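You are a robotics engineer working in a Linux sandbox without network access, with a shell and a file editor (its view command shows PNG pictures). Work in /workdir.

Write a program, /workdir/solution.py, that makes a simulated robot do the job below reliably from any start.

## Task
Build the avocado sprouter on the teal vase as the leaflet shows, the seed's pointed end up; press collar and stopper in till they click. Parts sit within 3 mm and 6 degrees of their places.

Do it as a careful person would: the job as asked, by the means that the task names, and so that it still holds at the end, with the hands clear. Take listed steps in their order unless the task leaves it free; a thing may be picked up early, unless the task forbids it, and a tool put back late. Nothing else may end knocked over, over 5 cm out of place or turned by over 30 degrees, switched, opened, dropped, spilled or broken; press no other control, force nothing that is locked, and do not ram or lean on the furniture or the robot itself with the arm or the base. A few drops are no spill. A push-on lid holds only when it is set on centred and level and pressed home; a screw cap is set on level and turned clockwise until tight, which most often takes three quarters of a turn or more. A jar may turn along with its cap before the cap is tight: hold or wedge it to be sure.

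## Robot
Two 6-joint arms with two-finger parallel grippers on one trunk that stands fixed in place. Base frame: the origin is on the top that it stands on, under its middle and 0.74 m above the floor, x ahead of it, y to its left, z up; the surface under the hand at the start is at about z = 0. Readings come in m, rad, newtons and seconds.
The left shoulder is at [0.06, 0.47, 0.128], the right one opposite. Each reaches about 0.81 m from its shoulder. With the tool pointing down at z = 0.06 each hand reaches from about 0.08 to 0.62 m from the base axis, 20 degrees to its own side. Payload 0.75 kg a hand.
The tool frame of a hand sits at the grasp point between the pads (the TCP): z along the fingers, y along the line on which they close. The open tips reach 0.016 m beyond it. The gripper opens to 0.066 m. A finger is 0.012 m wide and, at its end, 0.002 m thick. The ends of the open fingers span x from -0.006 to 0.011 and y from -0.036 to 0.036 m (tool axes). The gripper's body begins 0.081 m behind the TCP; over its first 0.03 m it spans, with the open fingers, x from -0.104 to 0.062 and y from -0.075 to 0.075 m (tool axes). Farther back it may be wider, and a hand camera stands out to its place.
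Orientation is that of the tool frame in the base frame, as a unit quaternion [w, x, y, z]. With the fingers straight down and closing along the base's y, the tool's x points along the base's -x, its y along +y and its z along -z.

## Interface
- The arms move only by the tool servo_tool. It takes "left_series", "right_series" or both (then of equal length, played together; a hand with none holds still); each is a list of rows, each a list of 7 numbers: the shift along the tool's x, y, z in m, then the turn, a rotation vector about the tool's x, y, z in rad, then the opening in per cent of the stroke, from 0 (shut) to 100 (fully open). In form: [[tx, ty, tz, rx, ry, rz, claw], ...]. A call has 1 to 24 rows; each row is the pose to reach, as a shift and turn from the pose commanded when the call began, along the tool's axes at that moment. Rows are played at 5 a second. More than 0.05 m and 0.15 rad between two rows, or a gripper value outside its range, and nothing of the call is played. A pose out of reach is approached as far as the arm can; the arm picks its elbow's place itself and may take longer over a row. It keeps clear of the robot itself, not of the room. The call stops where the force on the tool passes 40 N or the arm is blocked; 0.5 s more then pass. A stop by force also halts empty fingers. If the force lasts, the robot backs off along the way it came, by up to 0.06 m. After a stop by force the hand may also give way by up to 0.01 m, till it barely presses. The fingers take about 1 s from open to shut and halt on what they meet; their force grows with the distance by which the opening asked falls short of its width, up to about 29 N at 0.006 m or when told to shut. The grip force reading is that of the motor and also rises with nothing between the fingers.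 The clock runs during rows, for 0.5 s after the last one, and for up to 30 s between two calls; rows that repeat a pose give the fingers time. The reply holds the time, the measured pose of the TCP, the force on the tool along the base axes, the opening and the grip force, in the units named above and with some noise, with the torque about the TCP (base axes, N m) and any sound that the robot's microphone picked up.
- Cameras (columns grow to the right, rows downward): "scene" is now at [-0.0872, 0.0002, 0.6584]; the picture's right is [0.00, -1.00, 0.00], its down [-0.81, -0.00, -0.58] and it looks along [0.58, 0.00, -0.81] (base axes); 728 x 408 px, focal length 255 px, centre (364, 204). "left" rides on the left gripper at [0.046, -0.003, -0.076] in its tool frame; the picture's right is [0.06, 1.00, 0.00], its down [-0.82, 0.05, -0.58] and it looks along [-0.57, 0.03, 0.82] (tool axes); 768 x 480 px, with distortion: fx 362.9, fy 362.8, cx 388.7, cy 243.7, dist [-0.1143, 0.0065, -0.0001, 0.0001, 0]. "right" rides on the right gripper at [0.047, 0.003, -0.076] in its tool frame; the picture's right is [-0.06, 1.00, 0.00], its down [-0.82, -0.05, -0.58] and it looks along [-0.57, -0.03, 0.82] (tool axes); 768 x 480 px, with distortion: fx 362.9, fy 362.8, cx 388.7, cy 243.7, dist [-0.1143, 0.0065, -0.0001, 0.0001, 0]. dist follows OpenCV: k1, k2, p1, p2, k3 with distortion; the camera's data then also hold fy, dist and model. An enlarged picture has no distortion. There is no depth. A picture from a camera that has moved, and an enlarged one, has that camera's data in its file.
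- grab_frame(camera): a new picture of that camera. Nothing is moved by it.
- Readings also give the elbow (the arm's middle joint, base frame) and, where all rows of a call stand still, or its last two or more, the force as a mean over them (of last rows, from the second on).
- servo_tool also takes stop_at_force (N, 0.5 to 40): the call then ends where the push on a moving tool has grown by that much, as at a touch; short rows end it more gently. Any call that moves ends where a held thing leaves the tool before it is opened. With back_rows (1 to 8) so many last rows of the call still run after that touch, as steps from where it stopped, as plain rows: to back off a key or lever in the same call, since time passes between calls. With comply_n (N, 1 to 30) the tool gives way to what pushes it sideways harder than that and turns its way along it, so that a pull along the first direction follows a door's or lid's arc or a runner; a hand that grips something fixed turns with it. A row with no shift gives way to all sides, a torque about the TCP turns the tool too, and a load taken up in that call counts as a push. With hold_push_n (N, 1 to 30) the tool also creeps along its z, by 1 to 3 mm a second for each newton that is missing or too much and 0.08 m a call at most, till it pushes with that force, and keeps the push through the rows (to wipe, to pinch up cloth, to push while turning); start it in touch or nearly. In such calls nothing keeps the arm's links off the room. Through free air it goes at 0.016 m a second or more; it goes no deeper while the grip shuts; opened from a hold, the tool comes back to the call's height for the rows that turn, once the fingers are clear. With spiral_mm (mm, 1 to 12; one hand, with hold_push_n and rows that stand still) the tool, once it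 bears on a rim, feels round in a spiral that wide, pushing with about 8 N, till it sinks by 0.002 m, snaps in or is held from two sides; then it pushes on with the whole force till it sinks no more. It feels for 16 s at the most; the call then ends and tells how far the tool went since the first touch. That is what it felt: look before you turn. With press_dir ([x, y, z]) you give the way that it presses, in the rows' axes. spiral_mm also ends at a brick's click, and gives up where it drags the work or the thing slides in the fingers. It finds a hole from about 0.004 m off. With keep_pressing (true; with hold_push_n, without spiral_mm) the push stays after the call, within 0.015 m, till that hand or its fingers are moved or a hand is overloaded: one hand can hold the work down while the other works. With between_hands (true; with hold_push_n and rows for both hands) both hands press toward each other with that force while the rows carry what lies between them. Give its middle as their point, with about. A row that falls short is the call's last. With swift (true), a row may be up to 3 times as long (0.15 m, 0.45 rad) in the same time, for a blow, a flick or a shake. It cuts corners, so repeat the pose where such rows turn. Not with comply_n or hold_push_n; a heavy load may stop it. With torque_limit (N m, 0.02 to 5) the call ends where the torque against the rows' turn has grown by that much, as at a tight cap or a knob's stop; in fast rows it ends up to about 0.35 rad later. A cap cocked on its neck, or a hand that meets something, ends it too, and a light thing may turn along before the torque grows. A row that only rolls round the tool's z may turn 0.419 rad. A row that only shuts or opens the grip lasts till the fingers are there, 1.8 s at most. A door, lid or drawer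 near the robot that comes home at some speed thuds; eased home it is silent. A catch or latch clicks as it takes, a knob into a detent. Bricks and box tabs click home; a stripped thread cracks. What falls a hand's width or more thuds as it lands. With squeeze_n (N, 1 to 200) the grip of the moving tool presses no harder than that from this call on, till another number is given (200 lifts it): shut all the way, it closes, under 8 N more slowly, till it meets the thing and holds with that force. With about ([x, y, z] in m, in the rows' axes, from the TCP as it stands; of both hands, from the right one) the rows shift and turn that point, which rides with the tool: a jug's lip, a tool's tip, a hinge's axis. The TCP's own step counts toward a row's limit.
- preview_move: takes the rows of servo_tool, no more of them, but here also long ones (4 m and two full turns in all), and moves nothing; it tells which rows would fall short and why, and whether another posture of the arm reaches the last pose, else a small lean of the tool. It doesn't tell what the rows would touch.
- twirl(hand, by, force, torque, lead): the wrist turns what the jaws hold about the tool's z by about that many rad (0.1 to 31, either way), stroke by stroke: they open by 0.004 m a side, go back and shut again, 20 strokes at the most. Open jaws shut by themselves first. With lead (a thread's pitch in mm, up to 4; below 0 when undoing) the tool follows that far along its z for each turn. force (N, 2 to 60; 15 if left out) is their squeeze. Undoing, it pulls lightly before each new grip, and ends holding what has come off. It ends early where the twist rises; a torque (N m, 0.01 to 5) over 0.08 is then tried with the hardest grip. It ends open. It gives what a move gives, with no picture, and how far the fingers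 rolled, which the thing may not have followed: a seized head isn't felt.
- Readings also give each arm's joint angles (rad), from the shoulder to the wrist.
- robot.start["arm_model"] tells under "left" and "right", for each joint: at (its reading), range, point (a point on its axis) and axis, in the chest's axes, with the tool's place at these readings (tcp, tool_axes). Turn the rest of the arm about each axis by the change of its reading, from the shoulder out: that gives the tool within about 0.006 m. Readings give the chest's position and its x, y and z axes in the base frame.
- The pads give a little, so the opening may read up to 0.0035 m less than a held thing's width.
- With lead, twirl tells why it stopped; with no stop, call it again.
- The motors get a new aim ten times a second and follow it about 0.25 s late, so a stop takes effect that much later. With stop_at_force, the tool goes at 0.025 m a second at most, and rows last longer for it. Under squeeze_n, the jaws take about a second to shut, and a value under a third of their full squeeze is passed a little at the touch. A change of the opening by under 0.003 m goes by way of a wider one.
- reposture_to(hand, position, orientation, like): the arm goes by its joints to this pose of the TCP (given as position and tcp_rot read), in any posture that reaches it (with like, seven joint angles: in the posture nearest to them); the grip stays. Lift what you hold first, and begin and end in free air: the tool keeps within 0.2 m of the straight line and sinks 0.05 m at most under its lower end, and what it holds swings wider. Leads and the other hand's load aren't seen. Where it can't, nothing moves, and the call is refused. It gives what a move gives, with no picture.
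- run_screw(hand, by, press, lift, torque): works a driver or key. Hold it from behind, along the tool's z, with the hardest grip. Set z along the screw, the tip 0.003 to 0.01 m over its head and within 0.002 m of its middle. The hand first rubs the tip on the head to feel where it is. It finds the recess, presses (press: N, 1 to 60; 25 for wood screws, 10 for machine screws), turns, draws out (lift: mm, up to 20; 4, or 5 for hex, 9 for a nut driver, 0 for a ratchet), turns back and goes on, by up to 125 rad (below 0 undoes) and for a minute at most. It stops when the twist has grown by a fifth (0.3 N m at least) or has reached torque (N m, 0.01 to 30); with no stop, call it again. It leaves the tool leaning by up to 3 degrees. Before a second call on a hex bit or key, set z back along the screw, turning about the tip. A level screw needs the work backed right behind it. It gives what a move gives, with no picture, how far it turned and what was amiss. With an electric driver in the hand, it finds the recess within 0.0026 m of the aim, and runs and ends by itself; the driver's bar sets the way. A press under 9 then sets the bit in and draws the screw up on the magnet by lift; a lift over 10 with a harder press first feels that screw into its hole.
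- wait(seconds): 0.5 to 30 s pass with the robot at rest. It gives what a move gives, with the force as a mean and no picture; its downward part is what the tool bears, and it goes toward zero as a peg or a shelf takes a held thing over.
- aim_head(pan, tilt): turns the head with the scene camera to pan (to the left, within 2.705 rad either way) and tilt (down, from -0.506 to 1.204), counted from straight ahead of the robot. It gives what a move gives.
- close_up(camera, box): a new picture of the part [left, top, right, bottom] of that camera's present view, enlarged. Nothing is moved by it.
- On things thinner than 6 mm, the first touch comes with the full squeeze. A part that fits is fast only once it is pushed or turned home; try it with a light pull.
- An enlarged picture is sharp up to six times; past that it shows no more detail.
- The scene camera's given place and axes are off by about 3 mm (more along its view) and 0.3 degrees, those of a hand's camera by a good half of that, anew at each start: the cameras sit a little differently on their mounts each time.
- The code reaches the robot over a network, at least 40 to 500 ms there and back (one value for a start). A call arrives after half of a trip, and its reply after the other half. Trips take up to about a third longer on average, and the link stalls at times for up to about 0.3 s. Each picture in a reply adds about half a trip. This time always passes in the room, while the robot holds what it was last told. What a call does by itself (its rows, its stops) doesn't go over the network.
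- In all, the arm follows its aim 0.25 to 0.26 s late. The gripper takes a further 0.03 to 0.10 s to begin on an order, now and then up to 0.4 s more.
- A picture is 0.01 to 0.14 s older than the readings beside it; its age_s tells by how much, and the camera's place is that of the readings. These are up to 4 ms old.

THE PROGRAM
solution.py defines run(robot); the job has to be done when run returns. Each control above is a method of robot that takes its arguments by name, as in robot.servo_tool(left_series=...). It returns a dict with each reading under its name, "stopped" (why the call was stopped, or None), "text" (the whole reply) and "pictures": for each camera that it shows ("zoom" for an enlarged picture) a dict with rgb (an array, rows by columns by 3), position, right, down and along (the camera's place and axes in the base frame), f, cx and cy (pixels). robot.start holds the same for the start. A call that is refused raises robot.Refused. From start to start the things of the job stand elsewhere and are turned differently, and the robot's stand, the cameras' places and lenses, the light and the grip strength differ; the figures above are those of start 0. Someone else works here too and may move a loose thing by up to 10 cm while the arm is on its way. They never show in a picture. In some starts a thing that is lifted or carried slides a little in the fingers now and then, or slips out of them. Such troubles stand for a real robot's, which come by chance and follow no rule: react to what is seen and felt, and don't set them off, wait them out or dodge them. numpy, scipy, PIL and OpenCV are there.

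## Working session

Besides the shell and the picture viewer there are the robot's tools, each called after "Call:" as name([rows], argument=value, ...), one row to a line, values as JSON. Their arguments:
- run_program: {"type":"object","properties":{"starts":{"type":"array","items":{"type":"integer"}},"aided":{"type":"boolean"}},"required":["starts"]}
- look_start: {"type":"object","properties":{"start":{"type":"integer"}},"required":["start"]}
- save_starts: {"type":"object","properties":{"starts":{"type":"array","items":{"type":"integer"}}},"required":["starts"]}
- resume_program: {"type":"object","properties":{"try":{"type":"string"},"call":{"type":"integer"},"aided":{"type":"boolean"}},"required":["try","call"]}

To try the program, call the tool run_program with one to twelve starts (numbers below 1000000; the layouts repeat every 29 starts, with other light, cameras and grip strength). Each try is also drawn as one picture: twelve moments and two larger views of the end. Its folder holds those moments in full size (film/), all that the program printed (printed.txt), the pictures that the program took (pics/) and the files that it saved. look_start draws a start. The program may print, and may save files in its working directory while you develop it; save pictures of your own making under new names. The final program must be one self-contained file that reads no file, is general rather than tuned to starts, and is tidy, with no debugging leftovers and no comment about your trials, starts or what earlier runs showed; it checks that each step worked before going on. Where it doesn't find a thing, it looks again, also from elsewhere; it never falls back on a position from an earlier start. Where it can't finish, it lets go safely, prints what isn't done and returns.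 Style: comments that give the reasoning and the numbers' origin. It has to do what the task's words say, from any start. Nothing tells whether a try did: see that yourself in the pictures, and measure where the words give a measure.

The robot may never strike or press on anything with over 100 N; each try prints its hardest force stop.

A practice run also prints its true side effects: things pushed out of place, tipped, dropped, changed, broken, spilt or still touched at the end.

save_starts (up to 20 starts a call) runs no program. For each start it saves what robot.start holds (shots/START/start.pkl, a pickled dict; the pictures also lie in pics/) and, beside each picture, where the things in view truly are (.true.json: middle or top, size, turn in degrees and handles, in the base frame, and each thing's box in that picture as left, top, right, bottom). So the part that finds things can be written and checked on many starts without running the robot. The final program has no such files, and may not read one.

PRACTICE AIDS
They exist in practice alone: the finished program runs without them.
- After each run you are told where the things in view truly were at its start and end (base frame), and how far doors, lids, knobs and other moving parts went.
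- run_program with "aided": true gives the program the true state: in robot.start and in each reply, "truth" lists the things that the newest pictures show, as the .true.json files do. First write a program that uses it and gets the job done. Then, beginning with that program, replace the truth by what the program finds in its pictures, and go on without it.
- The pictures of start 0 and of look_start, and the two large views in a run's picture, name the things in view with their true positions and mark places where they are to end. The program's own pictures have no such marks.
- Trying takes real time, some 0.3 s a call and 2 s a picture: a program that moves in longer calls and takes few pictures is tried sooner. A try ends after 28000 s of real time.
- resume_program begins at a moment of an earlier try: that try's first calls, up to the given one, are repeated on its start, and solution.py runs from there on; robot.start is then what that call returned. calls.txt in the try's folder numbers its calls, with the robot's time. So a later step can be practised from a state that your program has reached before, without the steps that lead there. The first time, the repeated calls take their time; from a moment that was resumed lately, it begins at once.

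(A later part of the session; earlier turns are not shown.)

```bash
cd /workdir && cat src/70* src/80*
```

```text
# ------------------------------------------------------------------ finding things from above

# Lowest and highest tint of each thing against the wood's. Cork has the wood's own tint.
TINTS = {VASE: [(-9, -1.0), (-0.52, 0.2)], CRADLE: [(-0.2, 0.42), (0.2, 9)],
         SEED: [(0.11, -0.2), (0.42, 0.6)], DOME: [(-0.5, -0.45), (-0.18, -0.04)],
         STOPPER: [(0.46, -0.7), (9, 0.5)], "paper": [(-0.42, -0.75), (-0.12, -0.22)]}


def tinted(view, thing):
    tint, bright = tints(view)
    low, high = TINTS[thing]
    mask = np.uint8(bright & ((tint - view.wood > low) & (tint - view.wood < high)).all(2))
    # Where two colours meet, a seam of two or three pixels has the tints in between.
    return cv2.morphologyEx(mask, cv2.MORPH_OPEN, disc(2)) > 0


def stitch(views):
    """Pictures from one eye as a single one that looks straight down, a pixel to the
    millimetre of table. In it every level circle or rectangle keeps its form."""
    cells, total, weight = level_grid(MAP_LOW, MAP_COUNT, MM), 0, 0
    for view in views:
        pixels = view.project(cells)
        inside = cv2.distanceTransform(np.uint8(view.open), cv2.DIST_L1, 3)
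        share = sample(inside, pixels)[..., None] ** 2
        total, weight = total + share * sample(np.float32(view.rgb), pixels), weight + share
    eye = views[0].p
    row, column = (eye[:2] - MAP_LOW) / MM + 0.5
    plan = View({"rgb": total / np.maximum(weight, 1e-6), "position": eye, "right": [0, 1, 0],
                 "down": [1, 0, 0], "along": -UP, "f": eye[2] / MM, "cx": column, "cy": row})
    plan.open *= weight[..., 0] > 1
    plan.cells = cells
    return plan


def off_robot(plan, arms):
    """The part of the plan that the mast and the parked arms leave free."""
    x, y = plan.cells[..., 0], plan.cells[..., 1]
    free = (plan.open > 0) & (x > -0.062) & (np.hypot(np.maximum(x, 0), y) > POLE_FOOT + 4 * MM)
    for arm in arms:
        inward = np.maximum((arm.shoulder[1] - y) * np.sign(arm.shoulder[1]), 0)
        free &= np.hypot(np.maximum(x - arm.shoulder[0], 0), inward) > ARM_FOOT + 5 * MM
    return free


def find_leaflet(plan, free):
    """The middle of the front edge of the largest sheet of paper, and the sheet's axes."""
    count, labels, stats, _ = cv2.connectedComponentsWithStats(
        np.uint8(grown(tinted(plan, "paper") & free, 4)))
    best = 1 + np.argmax(stats[1:, cv2.CC_STAT_AREA]) if count > 1 else 0
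    if not best or stats[best, cv2.CC_STAT_AREA] < 12000:  # twice the dome's, which is as pale
        return None
    # Only what lies in long runs counts, so a dome in front of the sheet is not taken for it.
    points = plan.cells[::2, ::2][labels[::2, ::2] == best]
    best = (0, 0, 0)
    for angle in np.arange(-30, 30, 0.5) * DEG:
        counts = np.bincount(np.int32(points @ heading(angle) / (4 * MM)) + 100, minlength=9)
        jumps = counts[2:] - counts[:-2]
        best = max(best, (jumps.max(), angle, (np.argmax(jumps) - 98.5) * 4 * MM))
    R = about_z(best[1])
    local = points @ R - [best[2], 0, 0]
    ends = np.percentile(local[(local[:, 0] > 0) & (local[:, 0] < 0.02), 1], [1, 99])
    return R @ [best[2] - 3 * MM, ends.mean(), 0], R


def open_table(plan, room):
    """The part of the plan that neither the robot nor any thing found so far covers."""
    free = off_robot(plan, room.arms) & (plan.cells[..., 0] < WALL_AHEAD) \
        & (plan.cells[..., 1] > WALL_RIGHT)
    outlines = [body.surface() for body in room.bodies.values()]
    if room.leaflet is not None:
        run = LEAFLET_TOP / np.tan(LEAFLET_SLOPE)
        corners = [(x, side * LEAFLET_WIDTH / 2, z) for x, z in ((0, 0), (run, LEAFLET_TOP))
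                   for side in (-1.04, 1.04)]
        outlines.append(room.leaflet[0] + corners @ room.leaflet[1].T)
    for points in outlines:
        free &= ~grown(plan.covered(points), 6)
    return free


def find_tray(plan, free):
    """The rectangle of the tray's size that has the most edge along all four of its sides."""
    shade = cv2.resize(plan.log.mean(2), None, fx=0.5, fy=0.5, interpolation=cv2.INTER_AREA)
    slopes = np.dstack(np.gradient(shade)) * free[::2, ::2, None]
    size, (tall, wide) = shade.shape[::-1], np.int32((TRAY_HALF - 2 * MM) / (2 * MM))
    best = (0.02, None)  # bare wood gives about half of this
    for angle in np.arange(-90, 90, 2.0):
        warp = cv2.getRotationMatrix2D((size[0] / 2, size[1] / 2), angle, 1)
        warp[1, 2] += (size[0] - size[1]) / 2
        turned = cv2.warpAffine(slopes, warp, (size[0],) * 2)[..., ::-1] @ np.float32(warp[:, :2].T)
        edges = np.minimum(np.abs(turned), 0.08)
        upright, level = cv2.blur(edges[..., 0], (3, 2 * tall)), cv2.blur(edges[..., 1], (2 * wide, 3))
        sides = [np.roll(upright, wide, 1), np.roll(upright, -wide, 1),
                 np.roll(level, tall, 0), np.roll(level, -tall, 0)]
        _, score, _, at = cv2.minMaxLoc(np.abs(np.prod(sides, 0)) ** 0.25)
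        if score > best[0]:
            column, row = cv2.invertAffineTransform(warp) @ [*at, 1]
            middle = np.r_[MAP_LOW + (2 * np.array([row, column]) + 0.5) * MM, 0]
            best = (score, (middle, about_z(-angle * DEG)))
    log("tray", round(best[0], 3))  # DEBUG
    return best[1]


def resting(shape, view, pixel, room, axis=UP):
    """The part at rest with this axis and with its middle at this pixel."""
    height = shape.height / 2 if abs(axis[2]) > 0.5 else shape.radius
    middle = on_plane(view.p, view.rays(pixel), height)
    middle = on_plane(view.p, view.rays(pixel), height + room.floor(middle))
    return Body(shape, middle - axis * shape.height / 2, axis)


def spots(plan, shape, room):
    """The pixels where the part's middle may be, the likeliest first."""
    free = open_table(plan, room)
    if shape in TINTS:
        evidence = np.float32(tinted(plan, shape) & free)
    else:
        # The collar is what has edges much sharper than the grain and is nothing else.
        free &= np.abs(room.beyond_tray(plan.cells) + 2 * MM) > 10 * MM
        slope = length(np.dstack(np.gradient(blur(plan.log.mean(2), 0.8))))
        evidence = np.float32(np.clip((slope - 0.02) / 0.03, 0, 1) * free)
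    width = (int(1.6 * shape.radius / MM) | 1,) * 2
    for _ in range(3):
        _, share, _, pixel = cv2.minMaxLoc(cv2.blur(cv2.blur(evidence, width), width))
        log("  spot", shape.name, round(share, 2))  # DEBUG
        if share < 0.05:
            return
        yield pixel
        cv2.circle(evidence, pixel, width[0], 0, -1)


# ------------------------------------------------------------------ looking round

# Reach, height, yaw off the arm's line and pitch for calibration, and the least turn of the
# waist outwards. They set each joint well apart and keep the camera steeply over the grain.
CALIBRATION_POSES = ((0.30, 0.16, 0, -25, -15), (0.26, 0.14, 20, -25, -85),
                     (0.34, 0.19, -60, -20, -85), (0.44, 0.12, 55, -10, -85),
                     (0.52, 0.10, 0, 12, -85))
# Reach and turn of the waist from which a hand sees what the head cannot.
LOOKOUTS = ((0.30, -80), (0.44, -60), (0.44, -35), (0.34, -5))
RESTING_AXES = [UP, -UP, *heading(np.arange(12) * np.pi / 6)]
# The ways in which a part that has not gone into its seat may lean.
LEANINGS = np.r_[[0 * UP], *(heading(np.arange(6) * np.pi / 3) * a * DEG for a in (11, 22))]


class Scout:
    """Keeps the room's picture of the table up to date."""

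    def __init__(self, link):
        self.link = link
        self.arms = [Arm(link, "left"), Arm(link, "right")]
        self.room = Room(self.arms)
        self.calibration = Calibration(self.arms)
        self.overview = None

    def go(self, arm, goal, wary=False):
        """Move to the true joints goal; a wary arm looks again before it comes down."""
        arm.bend()
        across, down, speed = self.room.route(arm, goal)
        if wary:
            arm.follow(across, speed)
            self.confirm(arm)
            arm.follow(down, speed / 2)
        else:
            arm.follow(np.r_[across, down], speed)

    def park(self, arm):
        if np.abs(arm.joints - PARKED).max() > 0.15:
            self.go(arm, PARKED)

    def zoom(self, points):
        """The head's enlarged picture of these points."""
        pixels = self.overview.project(np.array(points))
        low = np.clip(pixels.min(0), 0, self.overview.size - 20)
        high = np.clip(pixels.max(0), low + 20, self.overview.size)
        return self.calibration.correct(self.link.picture("scene", [*low, *high]))

    def zoom_on(self, *bodies):
        points = np.concatenate([body.surface() for body in bodies])
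        margin = self.overview.R @ [0.045, 0.045, 0]
        return self.zoom(np.r_[points - margin, points + margin])

    def confirm(self, arm=None):
        """Make sure that all that the head or this hand can see is still where it was."""
        room = self.room
        things = [room.pile()] + [body for shape, body in room.bodies.items()
                                  if shape in PARTS and shape not in room.built]
        view = self.zoom_on(*things)
        cameras = [(view, self.zoom_on)]
        if arm is not None:
            points, radii = room.balls(arm, arm.joints, arm.width, arm.load)
            for point, pixel, radius in zip(points, view.project(points), radii + 15 * MM):
                cv2.circle(view.open, np.int32(np.clip(pixel, -9999, 9999)),
                           int(radius * view.scale(point)), 0, -1)
            cameras.append((arm.look(), arm.look_at))
        for thing in things:
            others, scores = [other for other in things if other is not thing], []
            for view, enlarge in cameras:
                if view.shows(thing.surface()).mean() > 0.9 and max(scores, default=0) < FOUND:
                    scores.append(fit(thing, [view], 2 * MM, DEG, others=others).score)
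                    log("  confirm", thing.shape.name, enlarge.__name__, round(scores[-1], 2))  # DEBUG
                    if scores[-1] < FOUND:
                        scores.append(refit(thing, [enlarge(thing)], MM, DEG, [0 * UP], others).score)
            if max(scores, default=1) < FOUND:
                for view, enlarge in cameras:  # DEBUG
                    show(view, things, "gone_" + enlarge.__name__)  # DEBUG
                raise Setback(f"the {thing.shape.name} is no longer where it was")

    def recognise(self, shape, middle, view, reach):
        """How a loose part lies near this point: the way of resting that fits the view best."""
        others, pixel = self.room.near(shape, middle), view.project(middle)
        guesses = [resting(shape, view, pixel, self.room, axis)
                   for axis in (RESTING_AXES if shape in PARTS else [UP])]
        guesses = slide(guesses, view, reach, others)
        guesses[2:] = sorted(guesses[2:], key=score_of)[-3:]
        found = []
        for guess in guesses:
            # A part may stand a few degrees aslant, with its rim on the tray's.
            lean = [3, 3, 0] if abs(guess.axis[2]) > 0.5 else [4, 4, 10]
            found.append(fit(guess, [view], np.array([2, 2, 0.7]) * MM, np.array(lean) * DEG,
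                             others=others))
        log("   ", shape.name, [round(b.score, 2) for b in found])  # DEBUG
        return max(found, key=lambda body: body.score + 0.05 * (body.axis[2] > 0.5))

    def on_pile(self, shape, view):
        """How the part sits at its seat, going by this view."""
        seat = self.room.seat(shape)
        return refit(seat, [view], 1.5 * MM, 2 * DEG, LEANINGS, self.room.near(shape, seat.p))

    def take_stock(self, view):
        """Note which parts are on the vase still, and whether the next one is perched there."""
        room = self.room
        while room.built and self.on_pile(room.built[-1], view).score < 0.7 * FOUND:
            del room.bodies[room.built.pop()]
        for shape in PARTS[len(room.built):][:1]:
            body = self.on_pile(shape, view)
            log("  perched?", shape.name, round(body.score, 2))  # DEBUG
            if body.score > 1.4 * FOUND:  # the pile's own edges flatter the score
                room.enter(body)

    def search(self, plan, enlarge):
        """Look in a plan for all that is not found yet; enlarge gives a closer picture."""
        room = self.room
        # Each thing that is found is left out of the search for the fainter ones after it.
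        for shape in (VASE, CRADLE, STOPPER, SEED, DOME, COLLAR):
            for pixel in () if shape in room.bodies else spots(plan, shape, room):
                forms = [Pile(room.built), VASE] if shape is VASE and room.built else [shape]
                guess = resting(forms[0], plan, pixel, room)
                view = enlarge(guess)
                body = max((self.recognise(form, guess.middle, view, 25 * MM) for form in forms),
                           key=score_of)
                show(view, [body], "find")  # DEBUG
                if body.score > FOUND:
                    log("  found", shape.name, np.round(body.axis, 2), truth(body))  # DEBUG
                    room.enter(body)
                    if shape is VASE:
                        room.enter(room.pile())
                        self.take_stock(view)
                    break

    def survey(self):
        """Find the leaflet, the tray, the vase and the loose parts with the head."""
        room = self.room
        plan = stitch([self.zoom([[x, y, 0] for x in xs for y in ys])
                       for xs in ((-0.09, 0.22), (0.2, 0.7)) for ys in ((-0.64, -0.28), (-0.3, 0.12), (0.1, 0.54))])
        # Between the two arms' feet most of what the head sees is table.
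        middle = level_grid([0.05, -0.3], (30, 65), 10 * MM).reshape(-1, 3)
        plan.wood = self.calibration.wood["scene"] = wood_tint(plan, middle)
        room.bodies = {}
        room.leaflet = find_leaflet(plan, off_robot(plan, self.arms))
        room.tray = find_tray(plan, open_table(plan, room))
        self.search(plan, self.zoom_on)
        return plan

    def look_round(self):
        """Let the hands look from other sides for whatever the head has not found."""
        room = self.room
        for arm in self.arms[::-1]:
            for reach, waist in LOOKOUTS:
                bearing = np.sign(arm.shoulder[1]) * waist * DEG
                q = arm.inverse(arm.shoulder * [1, 1, 0] + heading(bearing) * reach + 0.2 * UP,
                                hand_axes(bearing, -12 * DEG))
                if len(room.bodies) <= len(PARTS) and not arm.load and room.admits(arm, q, 0.03):
                    arm.opening = STROKE
                    self.go(arm, q)
                    plan = stitch([arm.look()])
                    plan.wood = self.calibration.wood[arm.side]
                    self.search(plan, arm.look_at)
            self.park(arm)

    def calibrate(self, arm):
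        """Show the hand's camera the grain from several postures."""
        sighted, learnt = arm.sight_fingers(), 0
        view, bare = arm.look(), self.calibration.bare
        for reach, height, yaw, pitch, waist in CALIBRATION_POSES:
            bearings = np.sign(arm.shoulder[1]) * np.arange(waist, 11, 5) * DEG
            postures = arm.inverse(arm.shoulder * [1, 1, 0] + heading(bearings) * reach + height * UP,
                                   hand_axes(bearings + yaw * DEG, pitch * DEG))
            postures = postures[self.room.admits(arm, postures, 0.04)]
            wood = []
            for view.p, view.R in zip(*arm.camera(arm.read_joints(postures))):
                wood.append(np.sum(view.shows(bare) & (length(bare - view.p) < 1.4 * view.p[2])))
            if wood:
                # The first bearings lead over the middle of the table, where the work is.
                self.go(arm, postures[np.argmax(np.array(wood) >= 0.7 * max(wood))])
                sighted = sighted or arm.sight_fingers()
                learnt += self.calibration.learn(arm, arm.look())
        self.park(arm)
        return learnt >= 2

    def begin(self):
        for arm in self.arms:
            arm.bend()
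            arm.follow([arm.joints + [0, -0.3, 0, 0, 0, 0], PARKED])
        self.link.call("aim_head", pan=0.0, tilt=1.1)
        self.overview = self.link.picture("scene")
        room, plan = self.room, self.survey()
        self.calibration.chart(plan, open_table(plan, room) & (room.beyond_tray(plan.cells) > 15 * MM))
        for arm in self.arms:
            self.calibrate(arm)
        for place in [body.p for body in room.bodies.values()] + \
                [thing[0] for thing in (room.tray, room.leaflet) if thing]:
            place += self.calibration.drift(place)
        self.look_round()
```

```bash
cd /workdir && cat src/85* src/90* dev/tail.py dev/lib.py dev/ed.py
```

```text
# ------------------------------------------------------------------ choosing grips

YAWS = np.arange(24) * np.pi / 12
PITCHES = np.arange(-50, 56, 7.5) * DEG
ROLLS = np.arange(-45, 46, 15) * DEG
BEST_PITCH = 10 * DEG  # the camera sees down on the work, and a little under the held part

Move = namedtuple("Move", "cost arm R load target")


def jaws_for(shape):
    return min(STROKE, 2 * shape.radius + 16 * MM)


def held(shape, axis):
    """The part between the pads, with this axis in the tool frame."""
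    height = TIP_HEIGHTS[shape] + ((PAD - FINGER[:2]) @ axis).max()
    return Body(shape, PAD - axis * height, axis)


def grip_place(body, R):
    """Where the TCP goes to take the body with the tool's axes R."""
    return body.p - R @ held(body.shape, R.T @ body.axis).p


def standoff(shape):
    """How far back along the fingers the hand is clear of a part."""
    return max(35 * MM, shape.height - TIP_HEIGHTS[shape] + 12 * MM)


def lift_over(room, target):
    """How high over its target a part's foot is clear of all that it goes into or over."""
    tops = [body.at(body.shape.height)[2] for body in room.bodies.values()
            if body.shape is not target.shape and length((body.p - target.p)[:2]) < 15 * MM]
    return max(tops, default=target.p[2]) - target.p[2]


def strain(room, arm, p, R, shape, away):
    """What each hand pose costs, together with the pose that lies away from it."""
    cost = 0
    for place in (p, p + away):
        q = arm.inverse(place, R)
        gaps, leeway = room.ball_gaps(arm, q, jaws_for(shape), skip=[shape]), arm.leeway(q)
        crowding = (np.maximum(1 - gaps / (15 * MM), 0) ** 2).sum(-1)
        cost = cost + np.where((gaps.min(-1) > 0.4 * MM) & (leeway > 0.05),
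                               0.1 * crowding + 0.05 / np.maximum(leeway, 0.05)
                               + 0.2 * q[..., 3] ** 2 + 0.04 * q[..., 5] ** 2, np.inf)
    return cost


def best_setting(room, arm, load, target):
    """Cost and tool axes of the best way to set a held part at the target."""
    R = hand_axes(0.0, 0.0)
    R = swing(R @ load.axis, target.axis if target.axis[2] > 0.5
              else unit(R @ load.axis * [1, 1, 0])) @ R
    pitch = np.arctan2(R[0, 2], -R[2, 2])
    R = about_z(YAWS) @ R
    costs = strain(room, arm, target.middle - R @ load.middle, R, load.shape,
                   UP * (lift_over(room, target) + 20 * MM))
    return costs.min() + 2 * (pitch - BEST_PITCH) ** 2, R[np.argmin(costs)]


def grips(room, arm, body):
    """Cost and tool axes of the best grip for each way that the part can sit in the hand."""
    bearing = np.arctan2(body.axis[1], body.axis[0])
    # The fingers close across the part's axis, and the hand may stand anywhere round that.
    yaws, spins = [0.0], about_z(YAWS)
    if abs(body.axis[2]) < 0.7:
        yaws, spins = [bearing, bearing + np.pi], turn(np.outer(ROLLS, body.axis))
    for yaw in yaws:
        for pitch in PITCHES:
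            R = spins @ hand_axes(yaw, pitch)
            places = np.array([grip_place(body, axes) for axes in R])
            costs = strain(room, arm, places, R, body.shape, -R[..., 2] * standoff(body.shape))
            if np.isfinite(costs.min()):
                yield costs.min(), R[np.argmin(costs)]


def free_spots(room, shape):
    """A few clear places on the table that both hands reach, the roomiest first."""
    spots = level_grid([0.1, -0.2], (16, 18), 0.02).reshape(-1, 3)
    spots = spots[room.beyond_tray(spots) > shape.radius + 15 * MM]
    # The gripper is some 4 cm wider at the height of the vase than a part is at its foot.
    space = np.minimum(room.gaps(spots + 0.02 * UP, [shape]),
                       room.gaps(spots + 0.1 * UP, [shape]) - 0.04)
    reach = np.max([length((spots - arm.shoulder)[:, :2]) for arm in room.arms], 0)
    worth = np.where(space > shape.radius + 8 * MM, np.minimum(space, 0.08) - 0.5 * reach, -9)
    for _ in range(4):
        if worth.max() > -9:
            spot = spots[np.argmax(worth)]
            worth[length(spots - spot) < 0.07] = -9
            yield spot


def holds_on(room, body):
    """The ways to take a loose part, as moves that have no target yet."""
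    return [Move(cost, arm, R, held(body.shape, R.T @ body.axis), None)
            for arm in room.arms for cost, R in grips(room, arm, body)]


def plan_move(room, holds, seat):
    """The best move of a part with one of these holds: to its seat or, where none serves for
    that, to a spot on the table from which one does, righting the part on the way."""

    def best(moves):
        return min(moves, key=lambda move: move.cost, default=Move(np.inf, *[None] * 4))

    def towards(target, choices, extra=0.0):
        return best(hold._replace(target=target, cost=hold.cost + extra
                                  + best_setting(room, hold.arm, hold.load, target)[0])
                    for hold in choices)

    moves = [towards(seat, holds)] if seat else []
    log("  direct", round(best(moves).cost, 2))  # DEBUG
    if holds and best(moves).cost > 4.5:  # two easy moves cost about that much together
        shape = holds[0].load.shape
        for spot in free_spots(room, shape):
            stand = Body(shape, spot)
            onward = towards(seat, holds_on(room, stand)).cost if seat else 0
            # No grip gives half a turn, so a part on its head is first laid on its side.
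            side = Body(shape, spot + [-shape.height / 2, 0, shape.radius], [1, 0, 0])
            moves += [towards(stand, holds, onward), towards(side, holds, 12)]
    if not np.isfinite(best(moves).cost):
        raise Setback("no hold serves for the next part where it is")
    return best(moves)


# ------------------------------------------------------------------ the job

# Newtons beyond the arm's friction: a touch, and a press that is twice what a catch needs.
TOUCH, PRESS = 5, 16
# A part counts as seated inside these, which leaves the task's 3 mm and 6 degrees room
# for the error of measuring.
SEATED = 2.3 * MM, 4.5 * DEG
ATTEMPTS = 7  # for any one part


class Job:
    def __init__(self, robot):
        self.link = Link(robot)
        self.scout = Scout(self.link)
        self.room, self.arms = self.scout.room, self.scout.arms

    def pick(self, arm, body, R, wary):
        """Take a loose part with the tool's axes near R and lift it clear."""
        shape, scout, room = body.shape, self.scout, self.room
        arm.opening = STROKE
        scout.go(arm, arm.inverse(grip_place(body, R) - R[:, 2] * standoff(shape), R), wary)
        scout.calibration.learn(arm, arm.look())
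        view = arm.look_at(body)
        found = scout.on_pile(shape, view) if body.p[2] > VASE.height - 0.02 \
            else scout.recognise(shape, body.middle, view, 12 * MM)
        show(view, [found], "standoff")  # DEBUG
        log("  standoff", np.round((found.middle - body.middle) / MM, 1), np.round(found.axis, 2), round(found.score, 2), truth(found))  # DEBUG
        if found.score < FOUND:
            raise Setback(f"the {shape.name} is no longer where it was")
        room.enter(found)
        if angle_between(found.axis, body.axis) > 25 * DEG:
            return False
        # The pads close square to the part's axis, however it leans or lies.
        R = swing(R[:, 1], unit(R[:, 1] - found.axis * (found.axis @ R[:, 1]))) @ R
        p = grip_place(found, R)
        near = p - 0.6 * R[:, 2] * standoff(shape)
        arm.opening = jaws_for(shape)
        arm.glide(near, R)
        arm.settle(near, R, 2 * MM)
        arm.glide(p + 1.5 * MM * UP, R, 0.025)
        log("  arrive", np.round((arm.pose[0] - p) / MM, 1))  # DEBUG
        arm.settle(p, R, 0.8 * MM)
        arm.grip(0.0)
        log("  width", arm.width)  # DEBUG
        if not -6 * MM < arm.width - 2 * shape.radius < 2 * MM:
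            arm.grip(jaws_for(shape))
            raise Setback(f"the fingers did not close on the {shape.name}")
        arm.load = room.bodies.pop(shape).within(*arm.pose)
        arm.load.p[1] -= arm.load.middle[1]  # closing centres it
        arm.glide(arm.pose[0] + (lift_over(room, found) + 20 * MM) * UP, R)
        self.sight_load(arm, arm.look_at(arm.load.carried(*arm.pose)))
        return True

    def sight_load(self, arm, view):
        """Measure how the held part now sits in the fingers."""
        p, R = arm.pose
        # It can slide along the pads and swing about the line between them.
        body = refit(arm.load.carried(p, R), [view], R * [MM, 0.5 * MM, 0.7 * MM],
                     R * [DEG, 1.5 * DEG, DEG], np.outer(np.arange(-30, 31, 10) * DEG, R[:, 1]),
                     plane=R.T[::2])
        show(view, [body], "load")  # DEBUG
        log("  load", np.round((body.within(p, R).middle - arm.load.middle) / MM, 1), np.round(np.cross(arm.load.axis, body.within(p, R).axis) / DEG, 1), round(body.score, 2), arm.width, truth(body))  # DEBUG
        if not arm.holding:
            raise Setback(f"the {body.shape.name} slipped out of the fingers")
        if body.score > 0.7 * FOUND:
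            arm.load = body.within(p, R)

    def look_past_load(self, arm, target):
        """A picture of the held part and of where it goes, with the part measured and masked."""
        view = arm.look_at(arm.load.carried(*arm.pose), Body(COLLAR, target.p))
        self.sight_load(arm, view)
        if not target.shape.glass:
            view.open[grown(view.covered(arm.load.carried(*arm.pose).surface()), 2)] = 0
        return view

    def sight_seat(self, shape, views, reach):
        """Find the pile, and then within its play the part that this one goes on."""
        room, support = self.room, SEATS[shape][0]
        pile, = slide([room.pile()], views[0], reach)
        pile = fit(pile, views, np.array([2, 2, 1]) * MM, 0.15 * DEG, 1.5 * MM)
        show(views[-1], [pile], "seat")  # DEBUG
        if pile.score < FOUND:
            raise Setback("the vase is no longer where it was")
        room.enter(pile)
        found = fit(room.bodies[support], views, np.array([0.6, 0.6, 0.2]) * MM, 0.15 * DEG, MM,
                    room.near(support, pile.p))
        log("  seat", support.name, np.round(pile.p / MM, 1), round(pile.score, 2), np.round((found.p - room.bodies[support].p) / MM, 1), round(found.score, 2), truth(found))  # DEBUG
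        room.enter(found)
        return room.seat(shape)

    @staticmethod
    def aim_for(arm, target, R):
        """The hand's pose, near the axes R, that brings the held part to the target."""
        if angle_between(R @ arm.load.axis, target.axis) > 10 * DEG:
            raise Setback(f"the {target.shape.name} has swung in the fingers")
        R = swing(R @ arm.load.axis, target.axis) @ R
        return target.p - R @ arm.load.p, R

    def lower(self, arm, target, R, depth):
        """Bring the held part down its last depth in short steps that keep it centred, and
        press if a click is due. Gives the height over the target at which it has stopped."""
        link, pops = self.link, self.link.pops
        friction, lead, height = arm.force[2], arm.aim - arm.read, np.inf
        due = not link.latched and np.isfinite(depth)
        for step in range(40):
            miss = target.p - arm.tip()
            if height + miss[2] > MM:  # still sinking freely
                friction, lead = min(arm.force[2], friction + 2), arm.aim - arm.read
            height = -miss[2]
            log("   lower", np.round(-miss / MM, 1), "tilt", round(arm.tilt(arm.joints, R) / DEG, 1), "push", round(arm.force[2] - max(friction, 2), 1), link.latched)  # DEBUG
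            # A catch begins to bite 4 mm over its seat; higher up, only a rim pushes back.
            limit = PRESS if due and height < 5.5 * MM else TOUCH
            if arm.force[2] > max(friction, 2) + limit or link.pops > pops \
                    or (link.latched or height < -3 * MM if due else height < 0.8 * MM):
                break
            off_centre = height > depth and length(miss[:2]) > (0.6 + 0.06 * step) * MM
            floor = depth + 2 * MM if off_centre else -4 * MM if due else -0.3 * MM
            stride = 2.5 * MM if height > 4 * MM else 1.5 * MM
            arm.nudge(np.r_[0.7 * miss[:2], -np.clip(height - floor, 0, stride)], R)
        # Left pressing, the hand would jump down as the fingers open.
        if arm.force[2] > friction + 1.5:
            arm.play([arm.read + lead] * 2)
        return height

    def press_home(self, arm, seat, R, depth):
        """Tells whether the held part went to its full depth."""
        link = self.link
        link.latched &= seat.shape not in CLICKING
        for _ in range(4):
            pops = link.pops
            if self.lower(arm, seat, R, depth) > 2 * MM:
                return False
            if link.latched and link.pops == pops:
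                break
            # A catch gives when it is pressed askew, and takes again once it is relieved.
            for _ in range(8):
                miss = seat.at(2.5 * MM) - arm.tip()
                if miss[2] > MM:
                    arm.nudge(0.7 * miss, R)
        return True

    def let_go(self, arm, R):
        shape = arm.load.shape
        self.room.enter(arm.load.carried(*arm.pose))
        arm.load = None
        arm.grip(jaws_for(shape))
        arm.glide(arm.pose[0] - R[:, 2] * standoff(shape), R, 0.03)

    def set_down(self, arm, target, wary):
        """Put the held part on the table."""
        R = best_setting(self.room, arm, arm.load, target)[1]
        axis = R @ arm.load.axis
        target = Body(target.shape, target.middle - axis * target.shape.height / 2, axis)
        p, R = self.aim_for(arm, target, R)
        self.scout.go(arm, arm.inverse(p + 20 * MM * UP, R), wary)
        self.look_past_load(arm, target)
        p, R = self.aim_for(arm, target, R)
        arm.glide(p + 5 * MM * UP, R, 0.025)
        self.lower(arm, target, R, np.inf)
        self.let_go(arm, R)

    def mount(self, arm, seat):
        """Put the held part in its seat, and see whether it has stayed there."""
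        shape, room = seat.shape, self.room
        p, R = self.aim_for(arm, seat, best_setting(room, arm, arm.load, seat)[1])
        rise, depth = lift_over(room, seat), SEATS[shape][0].height - SEATS[shape][1]
        # The hand first stands a little beyond the seat, so that the camera sees past the part.
        hover = p + UP * (rise + 15 * MM)
        beyond = np.clip(0.024 - (seat.at(rise) - hover) @ R[:, 0], 0, 0.035) * -R[:, 0] * [1, 1, 0]
        postures = arm.inverse(hover + np.outer([1, 0.5, 0], beyond), R)
        self.scout.go(arm, [*postures[room.admits(arm, postures, 8 * MM)], postures[-1]][0])
        views = [self.look_past_load(arm, seat)]
        seat = self.sight_seat(shape, views, 12 * MM)
        p, R = self.aim_for(arm, seat, R)
        arm.glide(p + UP * (rise + 10 * MM), R)
        arm.settle(p + UP * (rise + 10 * MM), R, 2.5 * MM)
        # From this posture the elbow and wrist alone bring the part home, upright.
        entry = arm.flexed(arm.inverse(p, R), UP * (depth + 5 * MM))
        if arm.tilt(entry, R) > MOST_TILT:
            entry = arm.inverse(p + UP * (depth + 5 * MM), R)
        arm.glide(*arm.forward(entry), 0.025)
        views.append(self.look_past_load(arm, seat))
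        seat = self.sight_seat(shape, views, 2 * MM)
        R = self.aim_for(arm, seat, R)[1]
        if not self.press_home(arm, seat, R, depth):
            arm.glide(arm.pose[0] + UP * (rise + 10 * MM), R, 0.025)
            return False
        self.let_go(arm, R)
        view = arm.look_at(seat)
        body = self.scout.on_pile(shape, view)
        show(view, [body], "set")  # DEBUG
        log("  set", np.round((body.middle - seat.middle) / MM, 1), np.round(body.axis[:2] / DEG, 1), round(body.score, 2), truth(body))  # DEBUG
        if body.score < FOUND:
            raise Setback(f"the {shape.name} is not on the vase")
        room.enter(body)
        if shape in CLICKING and not self.link.latched \
                or length(body.middle - seat.middle) > SEATED[0] \
                or angle_between(body.axis, UP) > SEATED[1]:
            return False
        room.enter(Body(shape, np.r_[body.middle[:2], seat.p[2]]))
        room.built.append(shape)
        return True

    def carrier(self):
        return next((arm for arm in self.arms if arm.load), None)

    def advance(self, wary):
        """One move of the next part towards its seat."""
        room, shape, arm = self.room, PARTS[len(self.room.built)], self.carrier()
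        if arm is None:
            for idle in self.arms:
                self.scout.park(idle)
            if wary:
                self.scout.confirm()
            body = room.where(shape)
            move = plan_move(room, holds_on(room, body), room.seat(shape))
            arm = move.arm
            note(shape.name, arm.side, round(move.cost, 2), "pitch", round(np.arcsin(move.R[2, 0]) / -DEG), np.round(move.target.p, 3))  # DEBUG
            if not self.pick(arm, body, move.R, wary):
                return
        seat = room.seat(shape) if arm.load.shape is shape else None
        target = plan_move(room, [Move(0, arm, None, arm.load, None)], seat).target
        if target is seat:
            done = self.mount(arm, seat)
            if not done:  # DEBUG
                note("  NOT SEATED", shape.name)  # DEBUG
        else:
            self.set_down(arm, target, wary)

    def regroup(self):
        """After a setback: both arms out of the way, and a fresh look at everything."""
        for arm in self.arms:
            if arm.load:
                arm.grip(0.0)
                if not arm.holding:
                    arm.load = None
            self.scout.park(arm)
        self.scout.survey()
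        self.scout.look_round()

    def build(self):
        self.scout.begin()
        attempts, upset = [0] * len(PARTS), False
        while len(self.room.built) < len(PARTS) and max(attempts) < ATTEMPTS:
            try:
                if upset:
                    self.regroup()
                stage = len(self.room.built)
                attempts[stage] += 1
                self.advance(wary=attempts[stage] < 5)
                upset = False
            except Setback as setback:
                note("Setback:", setback)  # DEBUG
                attempts[len(self.room.built)] += upset
                upset = True
        for arm in self.arms:
            self.scout.park(arm)
        view = self.scout.zoom_on(self.room.pile())  # DEBUG
        for shape in self.room.built:  # DEBUG
            body = self.scout.on_pile(shape, view)  # DEBUG
            log("final", shape.name, np.round((body.middle - self.room.seat(shape).middle) / MM, 1), np.round(body.axis[:2] / DEG, 1), round(body.score, 2), truth(body))  # DEBUG


def run(robot):
    robot = Spy(robot)  # DEBUG
    job = Job(robot)
    robot.job = job  # DEBUG
    job.build()


import pickle, time
CALLS=[0]; TRUTH={}; QUIET=[False]
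TN={'vase':'sprouting vase','collar':'cork collar','cradle':'seed cradle','seed':'avocado seed','dome':'glass dome','stopper':'vent stopper'}
np.set_printoptions(suppress=True,linewidth=200)
def log(*a,**k):
    with open('log.txt','a') as f: print(*a,file=f,**k)
def note(*a):
    print(f'[{CALLS[0]}]',*a); log(f'[{CALLS[0]}]',*a)
def pack(v):
    if not isinstance(v,View): return v
    d={k:x for k,x in v.__dict__.items() if k not in('log','cells')}
    d['rgb']=np.uint8(v.rgb) if v.rgb.dtype==np.uint8 else np.float16(v.rgb); d['open']=np.uint8(v.open); return d
def keep(*a):
    with open('keep.pkl','ab') as f: pickle.dump([pack(x) for x in a],f)
class Spy:
    def __init__(self,r): self.r=r; self.start=r.start; self.Refused=r.Refused; keep('start',{k:v for k,v in r.start.items()})
    def __getattr__(self,n):
        def f(**k):
            CALLS[0]+=1; out=getattr(self.r,n)(**k)
            if out.get('pictures'): TRUTH.clear()
            for t in out.get('truth',[]) or []: TRUTH[t['name']]=t
            if out.get('heard') or out.get('stopped'): note('   heard',out.get('heard'),'stopped',out.get('stopped'))
            if 'short' in out.get('text',''): note([l for l in out['text'].split('\n') if 'short' in l])
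            return out
        return f
def truth(b):
    t=TRUTH.get(TN[b.shape.name]); me=f"mine {np.round(b.middle/MM,1)} {angle_between(b.axis,UP)/DEG:.1f}"
    return '| '+me if t is None else f"| true {t['centre']} tilt {t['tilt']} "+me
def show(v,bodies,tag):
    im=(255*(v.rgb[...,::-1]/255.)**.7).astype(np.uint8).copy()
    im[cv2.Canny(np.uint8(v.open*255),50,100)>0]=(255,0,255)
    for b in bodies:
        for u in v.project(b.edges(v)[0]): cv2.circle(im,tuple(int(x) for x in u*16),18,(0,255,0),-1,cv2.LINE_AA,4)
    cv2.imwrite(f'dbg_{CALLS[0]:03d}_{tag}.jpg',im)
import pickle,glob,sys,time,json,os
for f in sorted(glob.glob('/workdir/src/*.py')): exec(compile(open(f).read(),f,'exec'))
sys.path.insert(0,'/workdir'); from mont import mont
np.set_printoptions(precision=2,suppress=True,linewidth=200)
def loadpic(f):
    d=json.load(open(f[:-4]+'.json')); d['rgb']=cv2.imread(f)[...,::-1].copy(); return d
def mkview(d):
    v=View.__new__(View); v.__dict__.update(d); v.open=v.open.astype(np.float32); v.log=np.log(v.rgb.astype(np.float32)+12); return v
def draw(v,bodies,crop=None,size=420,gam=0.8):
    im=(255*(v.rgb[...,::-1]/255.)**gam).astype(np.uint8)
    if crop is None: c=v.size/2; k=1; W,H=v.size
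    else: c=v.project(crop[0]); k=size/2/(crop[1]*v.scale(crop[0])); W=H=size
    M=np.array([[k,0,W/2-k*c[0]],[0,k,H/2-k*c[1]]]); im=cv2.warpAffine(im,M,(int(W),int(H)),flags=cv2.INTER_CUBIC)
    op=cv2.warpAffine(v.open,M,(int(W),int(H)))>.5; im[cv2.Canny(op.astype(np.uint8)*255,50,100)>0]=(255,0,255)
    for b in bodies:
        P,_=b.edges(v,[o for o in bodies if o is not b])
        for u in v.project(P)@M[:,:2].T+M[:,2]: cv2.circle(im,tuple(np.int32(u*16)),12,(0,255,0),-1,cv2.LINE_AA,4)
    return im
NAMES={'sprouting vase':VASE,'cork collar':COLLAR,'seed cradle':CRADLE,'avocado seed':SEED,'glass dome':DOME,'vent stopper':STOPPER}
def layout(d):
    s=int(d.rstrip('/').split('start')[-1]) if isinstance(d,str) else d
    return {t['name']:t for f in glob.glob(f'/workdir/shots/{s%29}/pics/*.true.json') for t in json.load(open(f))['things']}
def sub(f,a,b):
    f='/workdir/src/'+f; s=open(f).read(); assert s.count(a)==1,(f,a,s.count(a)); open(f,'w').write(s.replace(a,b))
def cut(f,a,b,new):
    f='/workdir/src/'+f; s=open(f).read(); i=s.index(a); j=len(s) if b is None else s.index(b,i); open(f,'w').write(s[:i]+new+s[j:])
```

Call:
run_program(starts=[58,64,48,42,65,61], aided=true)

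```text
start 58: the program ran to its end; ended at 458 s after 278 calls; force stops 0; side effects: none; picture: runs/022_start58/film.png
truly, at the start (base frame, m): sprouting vase middle [0.332, 0.074, 0.056], turned 119.0 degrees; seed cradle middle [0.438, -0.219, 0.01], turned 23.0 degrees; avocado seed middle [0.149, -0.231, 0.022], turned 28.0 degrees; glass dome middle [0.244, -0.322, 0.042], turned -26.0 degrees; cork collar middle [0.215, 0.005, 0.011], turned 158.0 degrees; vent stopper middle [0.2, -0.082, 0.013], turned -94.0 degrees; sprouter parts tray middle [0.322, -0.17, 0.007], turned -90.0 degrees; sprouter leaflet middle [0.592, -0.034, 0.133], turned -86.0 degrees
truly, at the end (base frame, m): sprouting vase middle [0.332, 0.075, 0.056], turned 119.0 degrees; seed cradle middle [0.332, 0.076, 0.126], turned 83.0 degrees; avocado seed middle [0.331, 0.076, 0.145], turned 89.0 degrees; glass dome middle [0.331, 0.077, 0.167], turned 80.0 degrees; cork collar middle [0.332, 0.075, 0.115], turned 173.0 degrees; vent stopper middle [0.331, 0.077, 0.211], turned 143.0 degrees
[45] collar left 0.92 pitch 10 [0.333 0.071 0.104]
[73]    heard snap stopped None
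[78] cradle right 1.26 pitch 25 [0.334 0.07  0.117]
[117] seed right 1.54 pitch 25 [0.334 0.071 0.121]
[154] dome right 1.29 pitch 33 [0.334 0.071 0.125]
[192] stopper right 2.7 pitch -41 [0.334 0.072 0.199]
[219]    heard snap, pop stopped None
[234]    heard snap stopped None
[235]    heard pop stopped None
[237]    heard snap stopped None
[246]    heard pop stopped None
[251]    heard snap stopped None
[252]    heard pop stopped None
[265]    heard snap stopped None
[266]    heard pop stopped None
[268]    heard snap stopped None

start 64: the program ran to its end; ended at 429 s after 272 calls; force stops 0; side effects: none; picture: runs/022_start64/film.png
truly, at the start (base frame, m): sprouting vase middle [0.248, 0.066, 0.056], turned 78.0 degrees; seed cradle middle [0.111, -0.137, 0.011], turned -168.0 degrees; avocado seed middle [0.256, -0.267, 0.027], turned 90.0 degrees; glass dome middle [0.119, 0.019, 0.042], turned 131.0 degrees; cork collar middle [0.383, -0.219, 0.011], turned 93.0 degrees; vent stopper middle [0.103, -0.227, 0.013], turned -89.0 degrees; sprouter leaflet middle [0.483, 0.117, 0.133], turned -98.0 degrees; sprouter parts tray middle [0.222, -0.17, 0.007], turned -90.0 degrees
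truly, at the end (base frame, m): sprouting vase middle [0.248, 0.066, 0.056], turned 78.0 degrees; seed cradle middle [0.249, 0.066, 0.126], turned -87.0 degrees; avocado seed middle [0.25, 0.067, 0.145], turned 97.0 degrees; glass dome middle [0.25, 0.066, 0.167], turned 146.0 degrees; cork collar middle [0.248, 0.066, 0.115], turned 122.0 degrees; vent stopper middle [0.25, 0.066, 0.211], turned 97.0 degrees
[40] collar right 1.06 pitch 18 [0.249 0.067 0.104]
[71]    heard snap stopped None
[78] cradle right 1.26 pitch 25 [0.258 0.067 0.114]
[113] seed right 1.15 pitch 18 [0.257 0.069 0.12 ]
[118] Setback: the seed is no longer where it was
[130] seed right 1.0 pitch 18 [0.249 0.068 0.123]
[172] dome left 0.28 pitch 10 [0.255 0.07  0.121]
[199]    heard pop stopped None
[200]   NOT SEATED dome
[211]    heard snap stopped None
[212]   NOT SEATED dome
[230] stopper right 2.34 pitch -42 [0.253 0.068 0.199]
[266]    heard snap stopped None

start 48: the program ran to its end; ended at 733 s after 430 calls; force stops 3, the hardest at 49 N; side effects: sp dome is still touched; sp stopper is still touched; picture: runs/022_start48/film.png
truly, at the start (base frame, m): sprouting vase middle [0.208, 0.058, 0.056], turned -178.0 degrees; seed cradle middle [0.3, -0.342, 0.01], turned -123.0 degrees; avocado seed middle [0.394, -0.308, 0.022], turned 164.0 degrees; glass dome middle [0.376, 0.127, 0.042], turned 157.0 degrees; cork collar middle [0.277, -0.099, 0.016], turned -167.0 degrees; vent stopper middle [0.159, -0.335, 0.012], turned -10.0 degrees; sprouter parts tray middle [0.272, -0.17, 0.007], turned -90.0 degrees; sprouter leaflet middle [0.533, -0.086, 0.133], turned -91.0 degrees
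truly, at the end (base frame, m): sprouting vase middle [0.209, 0.058, 0.056], turned -177.0 degrees; seed cradle middle [0.208, 0.058, 0.126], turned -81.0 degrees; avocado seed middle [0.205, 0.053, 0.144], turned -142.0 degrees; glass dome middle [0.352, -0.472, 0.36], turned -91.0 degrees; cork collar middle [0.209, 0.058, 0.115], turned -151.0 degrees; vent stopper middle [0.308, -0.471, 0.361], turned 77.0 degrees
[44] collar right 1.01 pitch 18 [0.209 0.056 0.103]
[78]    heard snap stopped None
[85] cradle right 0.96 pitch 10 [0.211 0.055 0.115]
[125]   NOT SEATED cradle
[144]   NOT SEATED cradle
[160]   NOT SEATED cradle
[184] seed right 0.95 pitch 18 [0.211 0.055 0.122]
[224] dome left 0.28 pitch 10 [0.211 0.055 0.124]
[257] stopper right 14.38 pitch -42 [ 0.109 -0.08   0.013]
[261] Setback: the stopper is no longer where it was
[271] stopper right 14.45 pitch -42 [0.348 0.02  0.013]
[301] stopper right 5.48 pitch 38 [0.21  0.058 0.199]
[323] Setback: the vase is no longer where it was
[355]    heard snap, pop stopped None
[357]    heard snap stopped None
[358]    heard pop stopped None
[359]    heard snap stopped None
[359]   NOT SEATED stopper
[361] Setback: the vase is no longer where it was
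[385]    heard None stopped stopped in row 6 (right hand): the force on the tool passed its limit at 44 N (the readings are from after the stop); the commanded pose is now the measured one
[385] Setback: the right arm was stopped: stopped in row 6 (right hand): the force on the tool passed its limit at 44 N (the readings are from after the stop); the commanded pose is now the measured one
[408]    heard None stopped stopped in row 5 (right hand): the force on the tool passed its limit at 49 N (the readings are from after the stop); the commanded pose is now the measured one
[408] Setback: the right arm was stopped: stopped in row 5 (right hand): the force on the tool passed its limit at 49 N (the readings are from after the stop); the commanded pose is now the measured one
[428]    heard None stopped stopped in row 22 (right hand): the force on the tool passed its limit at 48 N (the readings are from after the stop); the commanded pose is now the measured one
[428] Setback: the right arm was stopped: stopped in row 22 (right hand): the force on the tool passed its limit at 48 N (the readings are from after the stop); the commanded pose is now the measured one

start 42: the program ran to its end; ended at 450 s after 258 calls; force stops 0; side effects: none; picture: runs/022_start42/film.png
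truly, at the start (base frame, m): sprouting vase middle [0.165, 0.163, 0.056], turned -160.0 degrees; seed cradle middle [0.331, 0.018, 0.01], turned -96.0 degrees; avocado seed middle [0.329, -0.231, 0.022], turned 5.0 degrees; glass dome middle [0.075, -0.257, 0.042], turned -131.0 degrees; cork collar middle [0.22, -0.21, 0.016], turned 101.0 degrees; vent stopper middle [-0.023, -0.08, 0.012], turned -138.0 degrees; sprouter parts tray middle [0.222, -0.17, 0.007], turned -90.0 degrees; sprouter leaflet middle [0.498, 0.064, 0.133], turned -86.0 degrees
truly, at the end (base frame, m): sprouting vase middle [0.165, 0.163, 0.056], turned -160.0 degrees; seed cradle middle [0.165, 0.164, 0.126], turned -111.0 degrees; avocado seed middle [0.165, 0.165, 0.145], turned -11.0 degrees; glass dome middle [0.216, 0.104, 0.028], turned -40.0 degrees; cork collar middle [0.165, 0.163, 0.115], turned 27.0 degrees; vent stopper middle [-0.023, -0.08, 0.012], turned -138.0 degrees
[47] collar right 1.81 pitch 33 [0.166 0.16  0.104]
[77]    heard snap stopped None
[84] cradle left 0.8 pitch 18 [0.169 0.162 0.116]
[127] seed right 1.99 pitch 33 [0.168 0.162 0.125]
[160] dome right 1.69 pitch 40 [0.168 0.162 0.124]
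[190]    heard pop stopped None
[191]   NOT SEATED dome
[194] Setback: the vase is no longer where it was
[228]    heard snap stopped None
[230]   NOT SEATED dome
[237] Setback: the dome is no longer where it was
[239]    heard thud stopped stopped in row 8 (right hand): the held thing left the tool; the commanded pose is now the measured one
[239] Setback: the right arm was stopped: stopped in row 8 (right hand): the held thing left the tool; the commanded pose is now the measured one
[250] dome right 7.0 pitch -4 [0.166 0.16  0.126]
[254] Setback: the dome is no longer where it was

start 65: the program ran to its end; ended at 467 s after 220 calls; force stops 0; side effects: none; picture: runs/022_start65/film.png
truly, at the start (base frame, m): sprouting vase middle [0.3, 0.051, 0.056], turned -82.0 degrees; seed cradle middle [0.409, 0.066, 0.01], turned -51.0 degrees; avocado seed middle [0.187, -0.072, 0.022], turned 16.0 degrees; glass dome middle [0.228, -0.342, 0.042], turned -125.0 degrees; cork collar middle [0.365, -0.153, 0.016], turned 16.0 degrees; vent stopper middle [0.312, -0.115, 0.017], turned 54.0 degrees; sprouter parts tray middle [0.322, -0.17, 0.007], turned -90.0 degrees; sprouter leaflet middle [0.605, 0.051, 0.133], turned -93.0 degrees
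truly, at the end (base frame, m): sprouting vase middle [0.3, 0.05, 0.056], turned -81.0 degrees; seed cradle middle [0.3, 0.051, 0.126], turned -7.0 degrees; avocado seed middle [0.3, 0.049, 0.145], turned 28.0 degrees; glass dome middle [0.228, -0.342, 0.042], turned -125.0 degrees; cork collar middle [0.3, 0.05, 0.115], turned 37.0 degrees; vent stopper middle [0.312, -0.115, 0.017], turned 54.0 degrees
[46] collar right 1.08 pitch 18 [0.299 0.05  0.104]
[81]    heard snap stopped None
[88] cradle left 0.98 pitch 18 [0.302 0.049 0.118]
[129] seed right 3.46 pitch -26 [0.303 0.05  0.124]
[134] Setback: the seed is no longer where it was
[147] seed right 3.39 pitch -26 [0.299 0.05  0.123]
[152] Setback: the seed is no longer where it was
[165] seed right 3.41 pitch -26 [0.3   0.05  0.123]
[170] Setback: the seed is no longer where it was
[182] seed right 3.52 pitch -26 [0.3   0.05  0.123]
[188] seed left 0.82 pitch 18 [0.3   0.05  0.123]

start 61: the program ran to its end; ended at 328 s after 204 calls; force stops 0; side effects: none; picture: runs/022_start61/film.png
truly, at the start (base frame, m): sprouting vase middle [0.288, 0.074, 0.056], turned 81.0 degrees; seed cradle middle [0.4, -0.029, 0.011], turned 40.0 degrees; avocado seed middle [0.113, -0.314, 0.022], turned 135.0 degrees; glass dome middle [0.188, -0.062, 0.042], turned 55.0 degrees; cork collar middle [0.372, -0.258, 0.016], turned 96.0 degrees; vent stopper middle [0.377, 0.149, 0.012], turned -173.0 degrees; sprouter parts tray middle [0.322, -0.17, 0.007], turned -90.0 degrees; sprouter leaflet middle [0.59, -0.091, 0.133], turned -90.0 degrees
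truly, at the end (base frame, m): sprouting vase middle [0.288, 0.074, 0.056], turned 81.0 degrees; seed cradle middle [0.4, -0.029, 0.011], turned 40.0 degrees; avocado seed middle [0.113, -0.314, 0.022], turned 135.0 degrees; glass dome middle [0.188, -0.062, 0.042], turned 55.0 degrees; cork collar middle [0.132, 0.061, 0.011], turned 135.0 degrees; vent stopper middle [0.377, 0.149, 0.012], turned -173.0 degrees
[44] collar right 1.39 pitch 18 [0.293 0.074 0.104]
[48] Setback: the collar is no longer where it was
[62] collar right 1.14 pitch 18 [0.292 0.074 0.104]
[82] Setback: the stopper is no longer where it was
[125] Setback: the stopper is no longer where it was
[174] collar left 0.89 pitch 10 [0.292 0.074 0.104]
```

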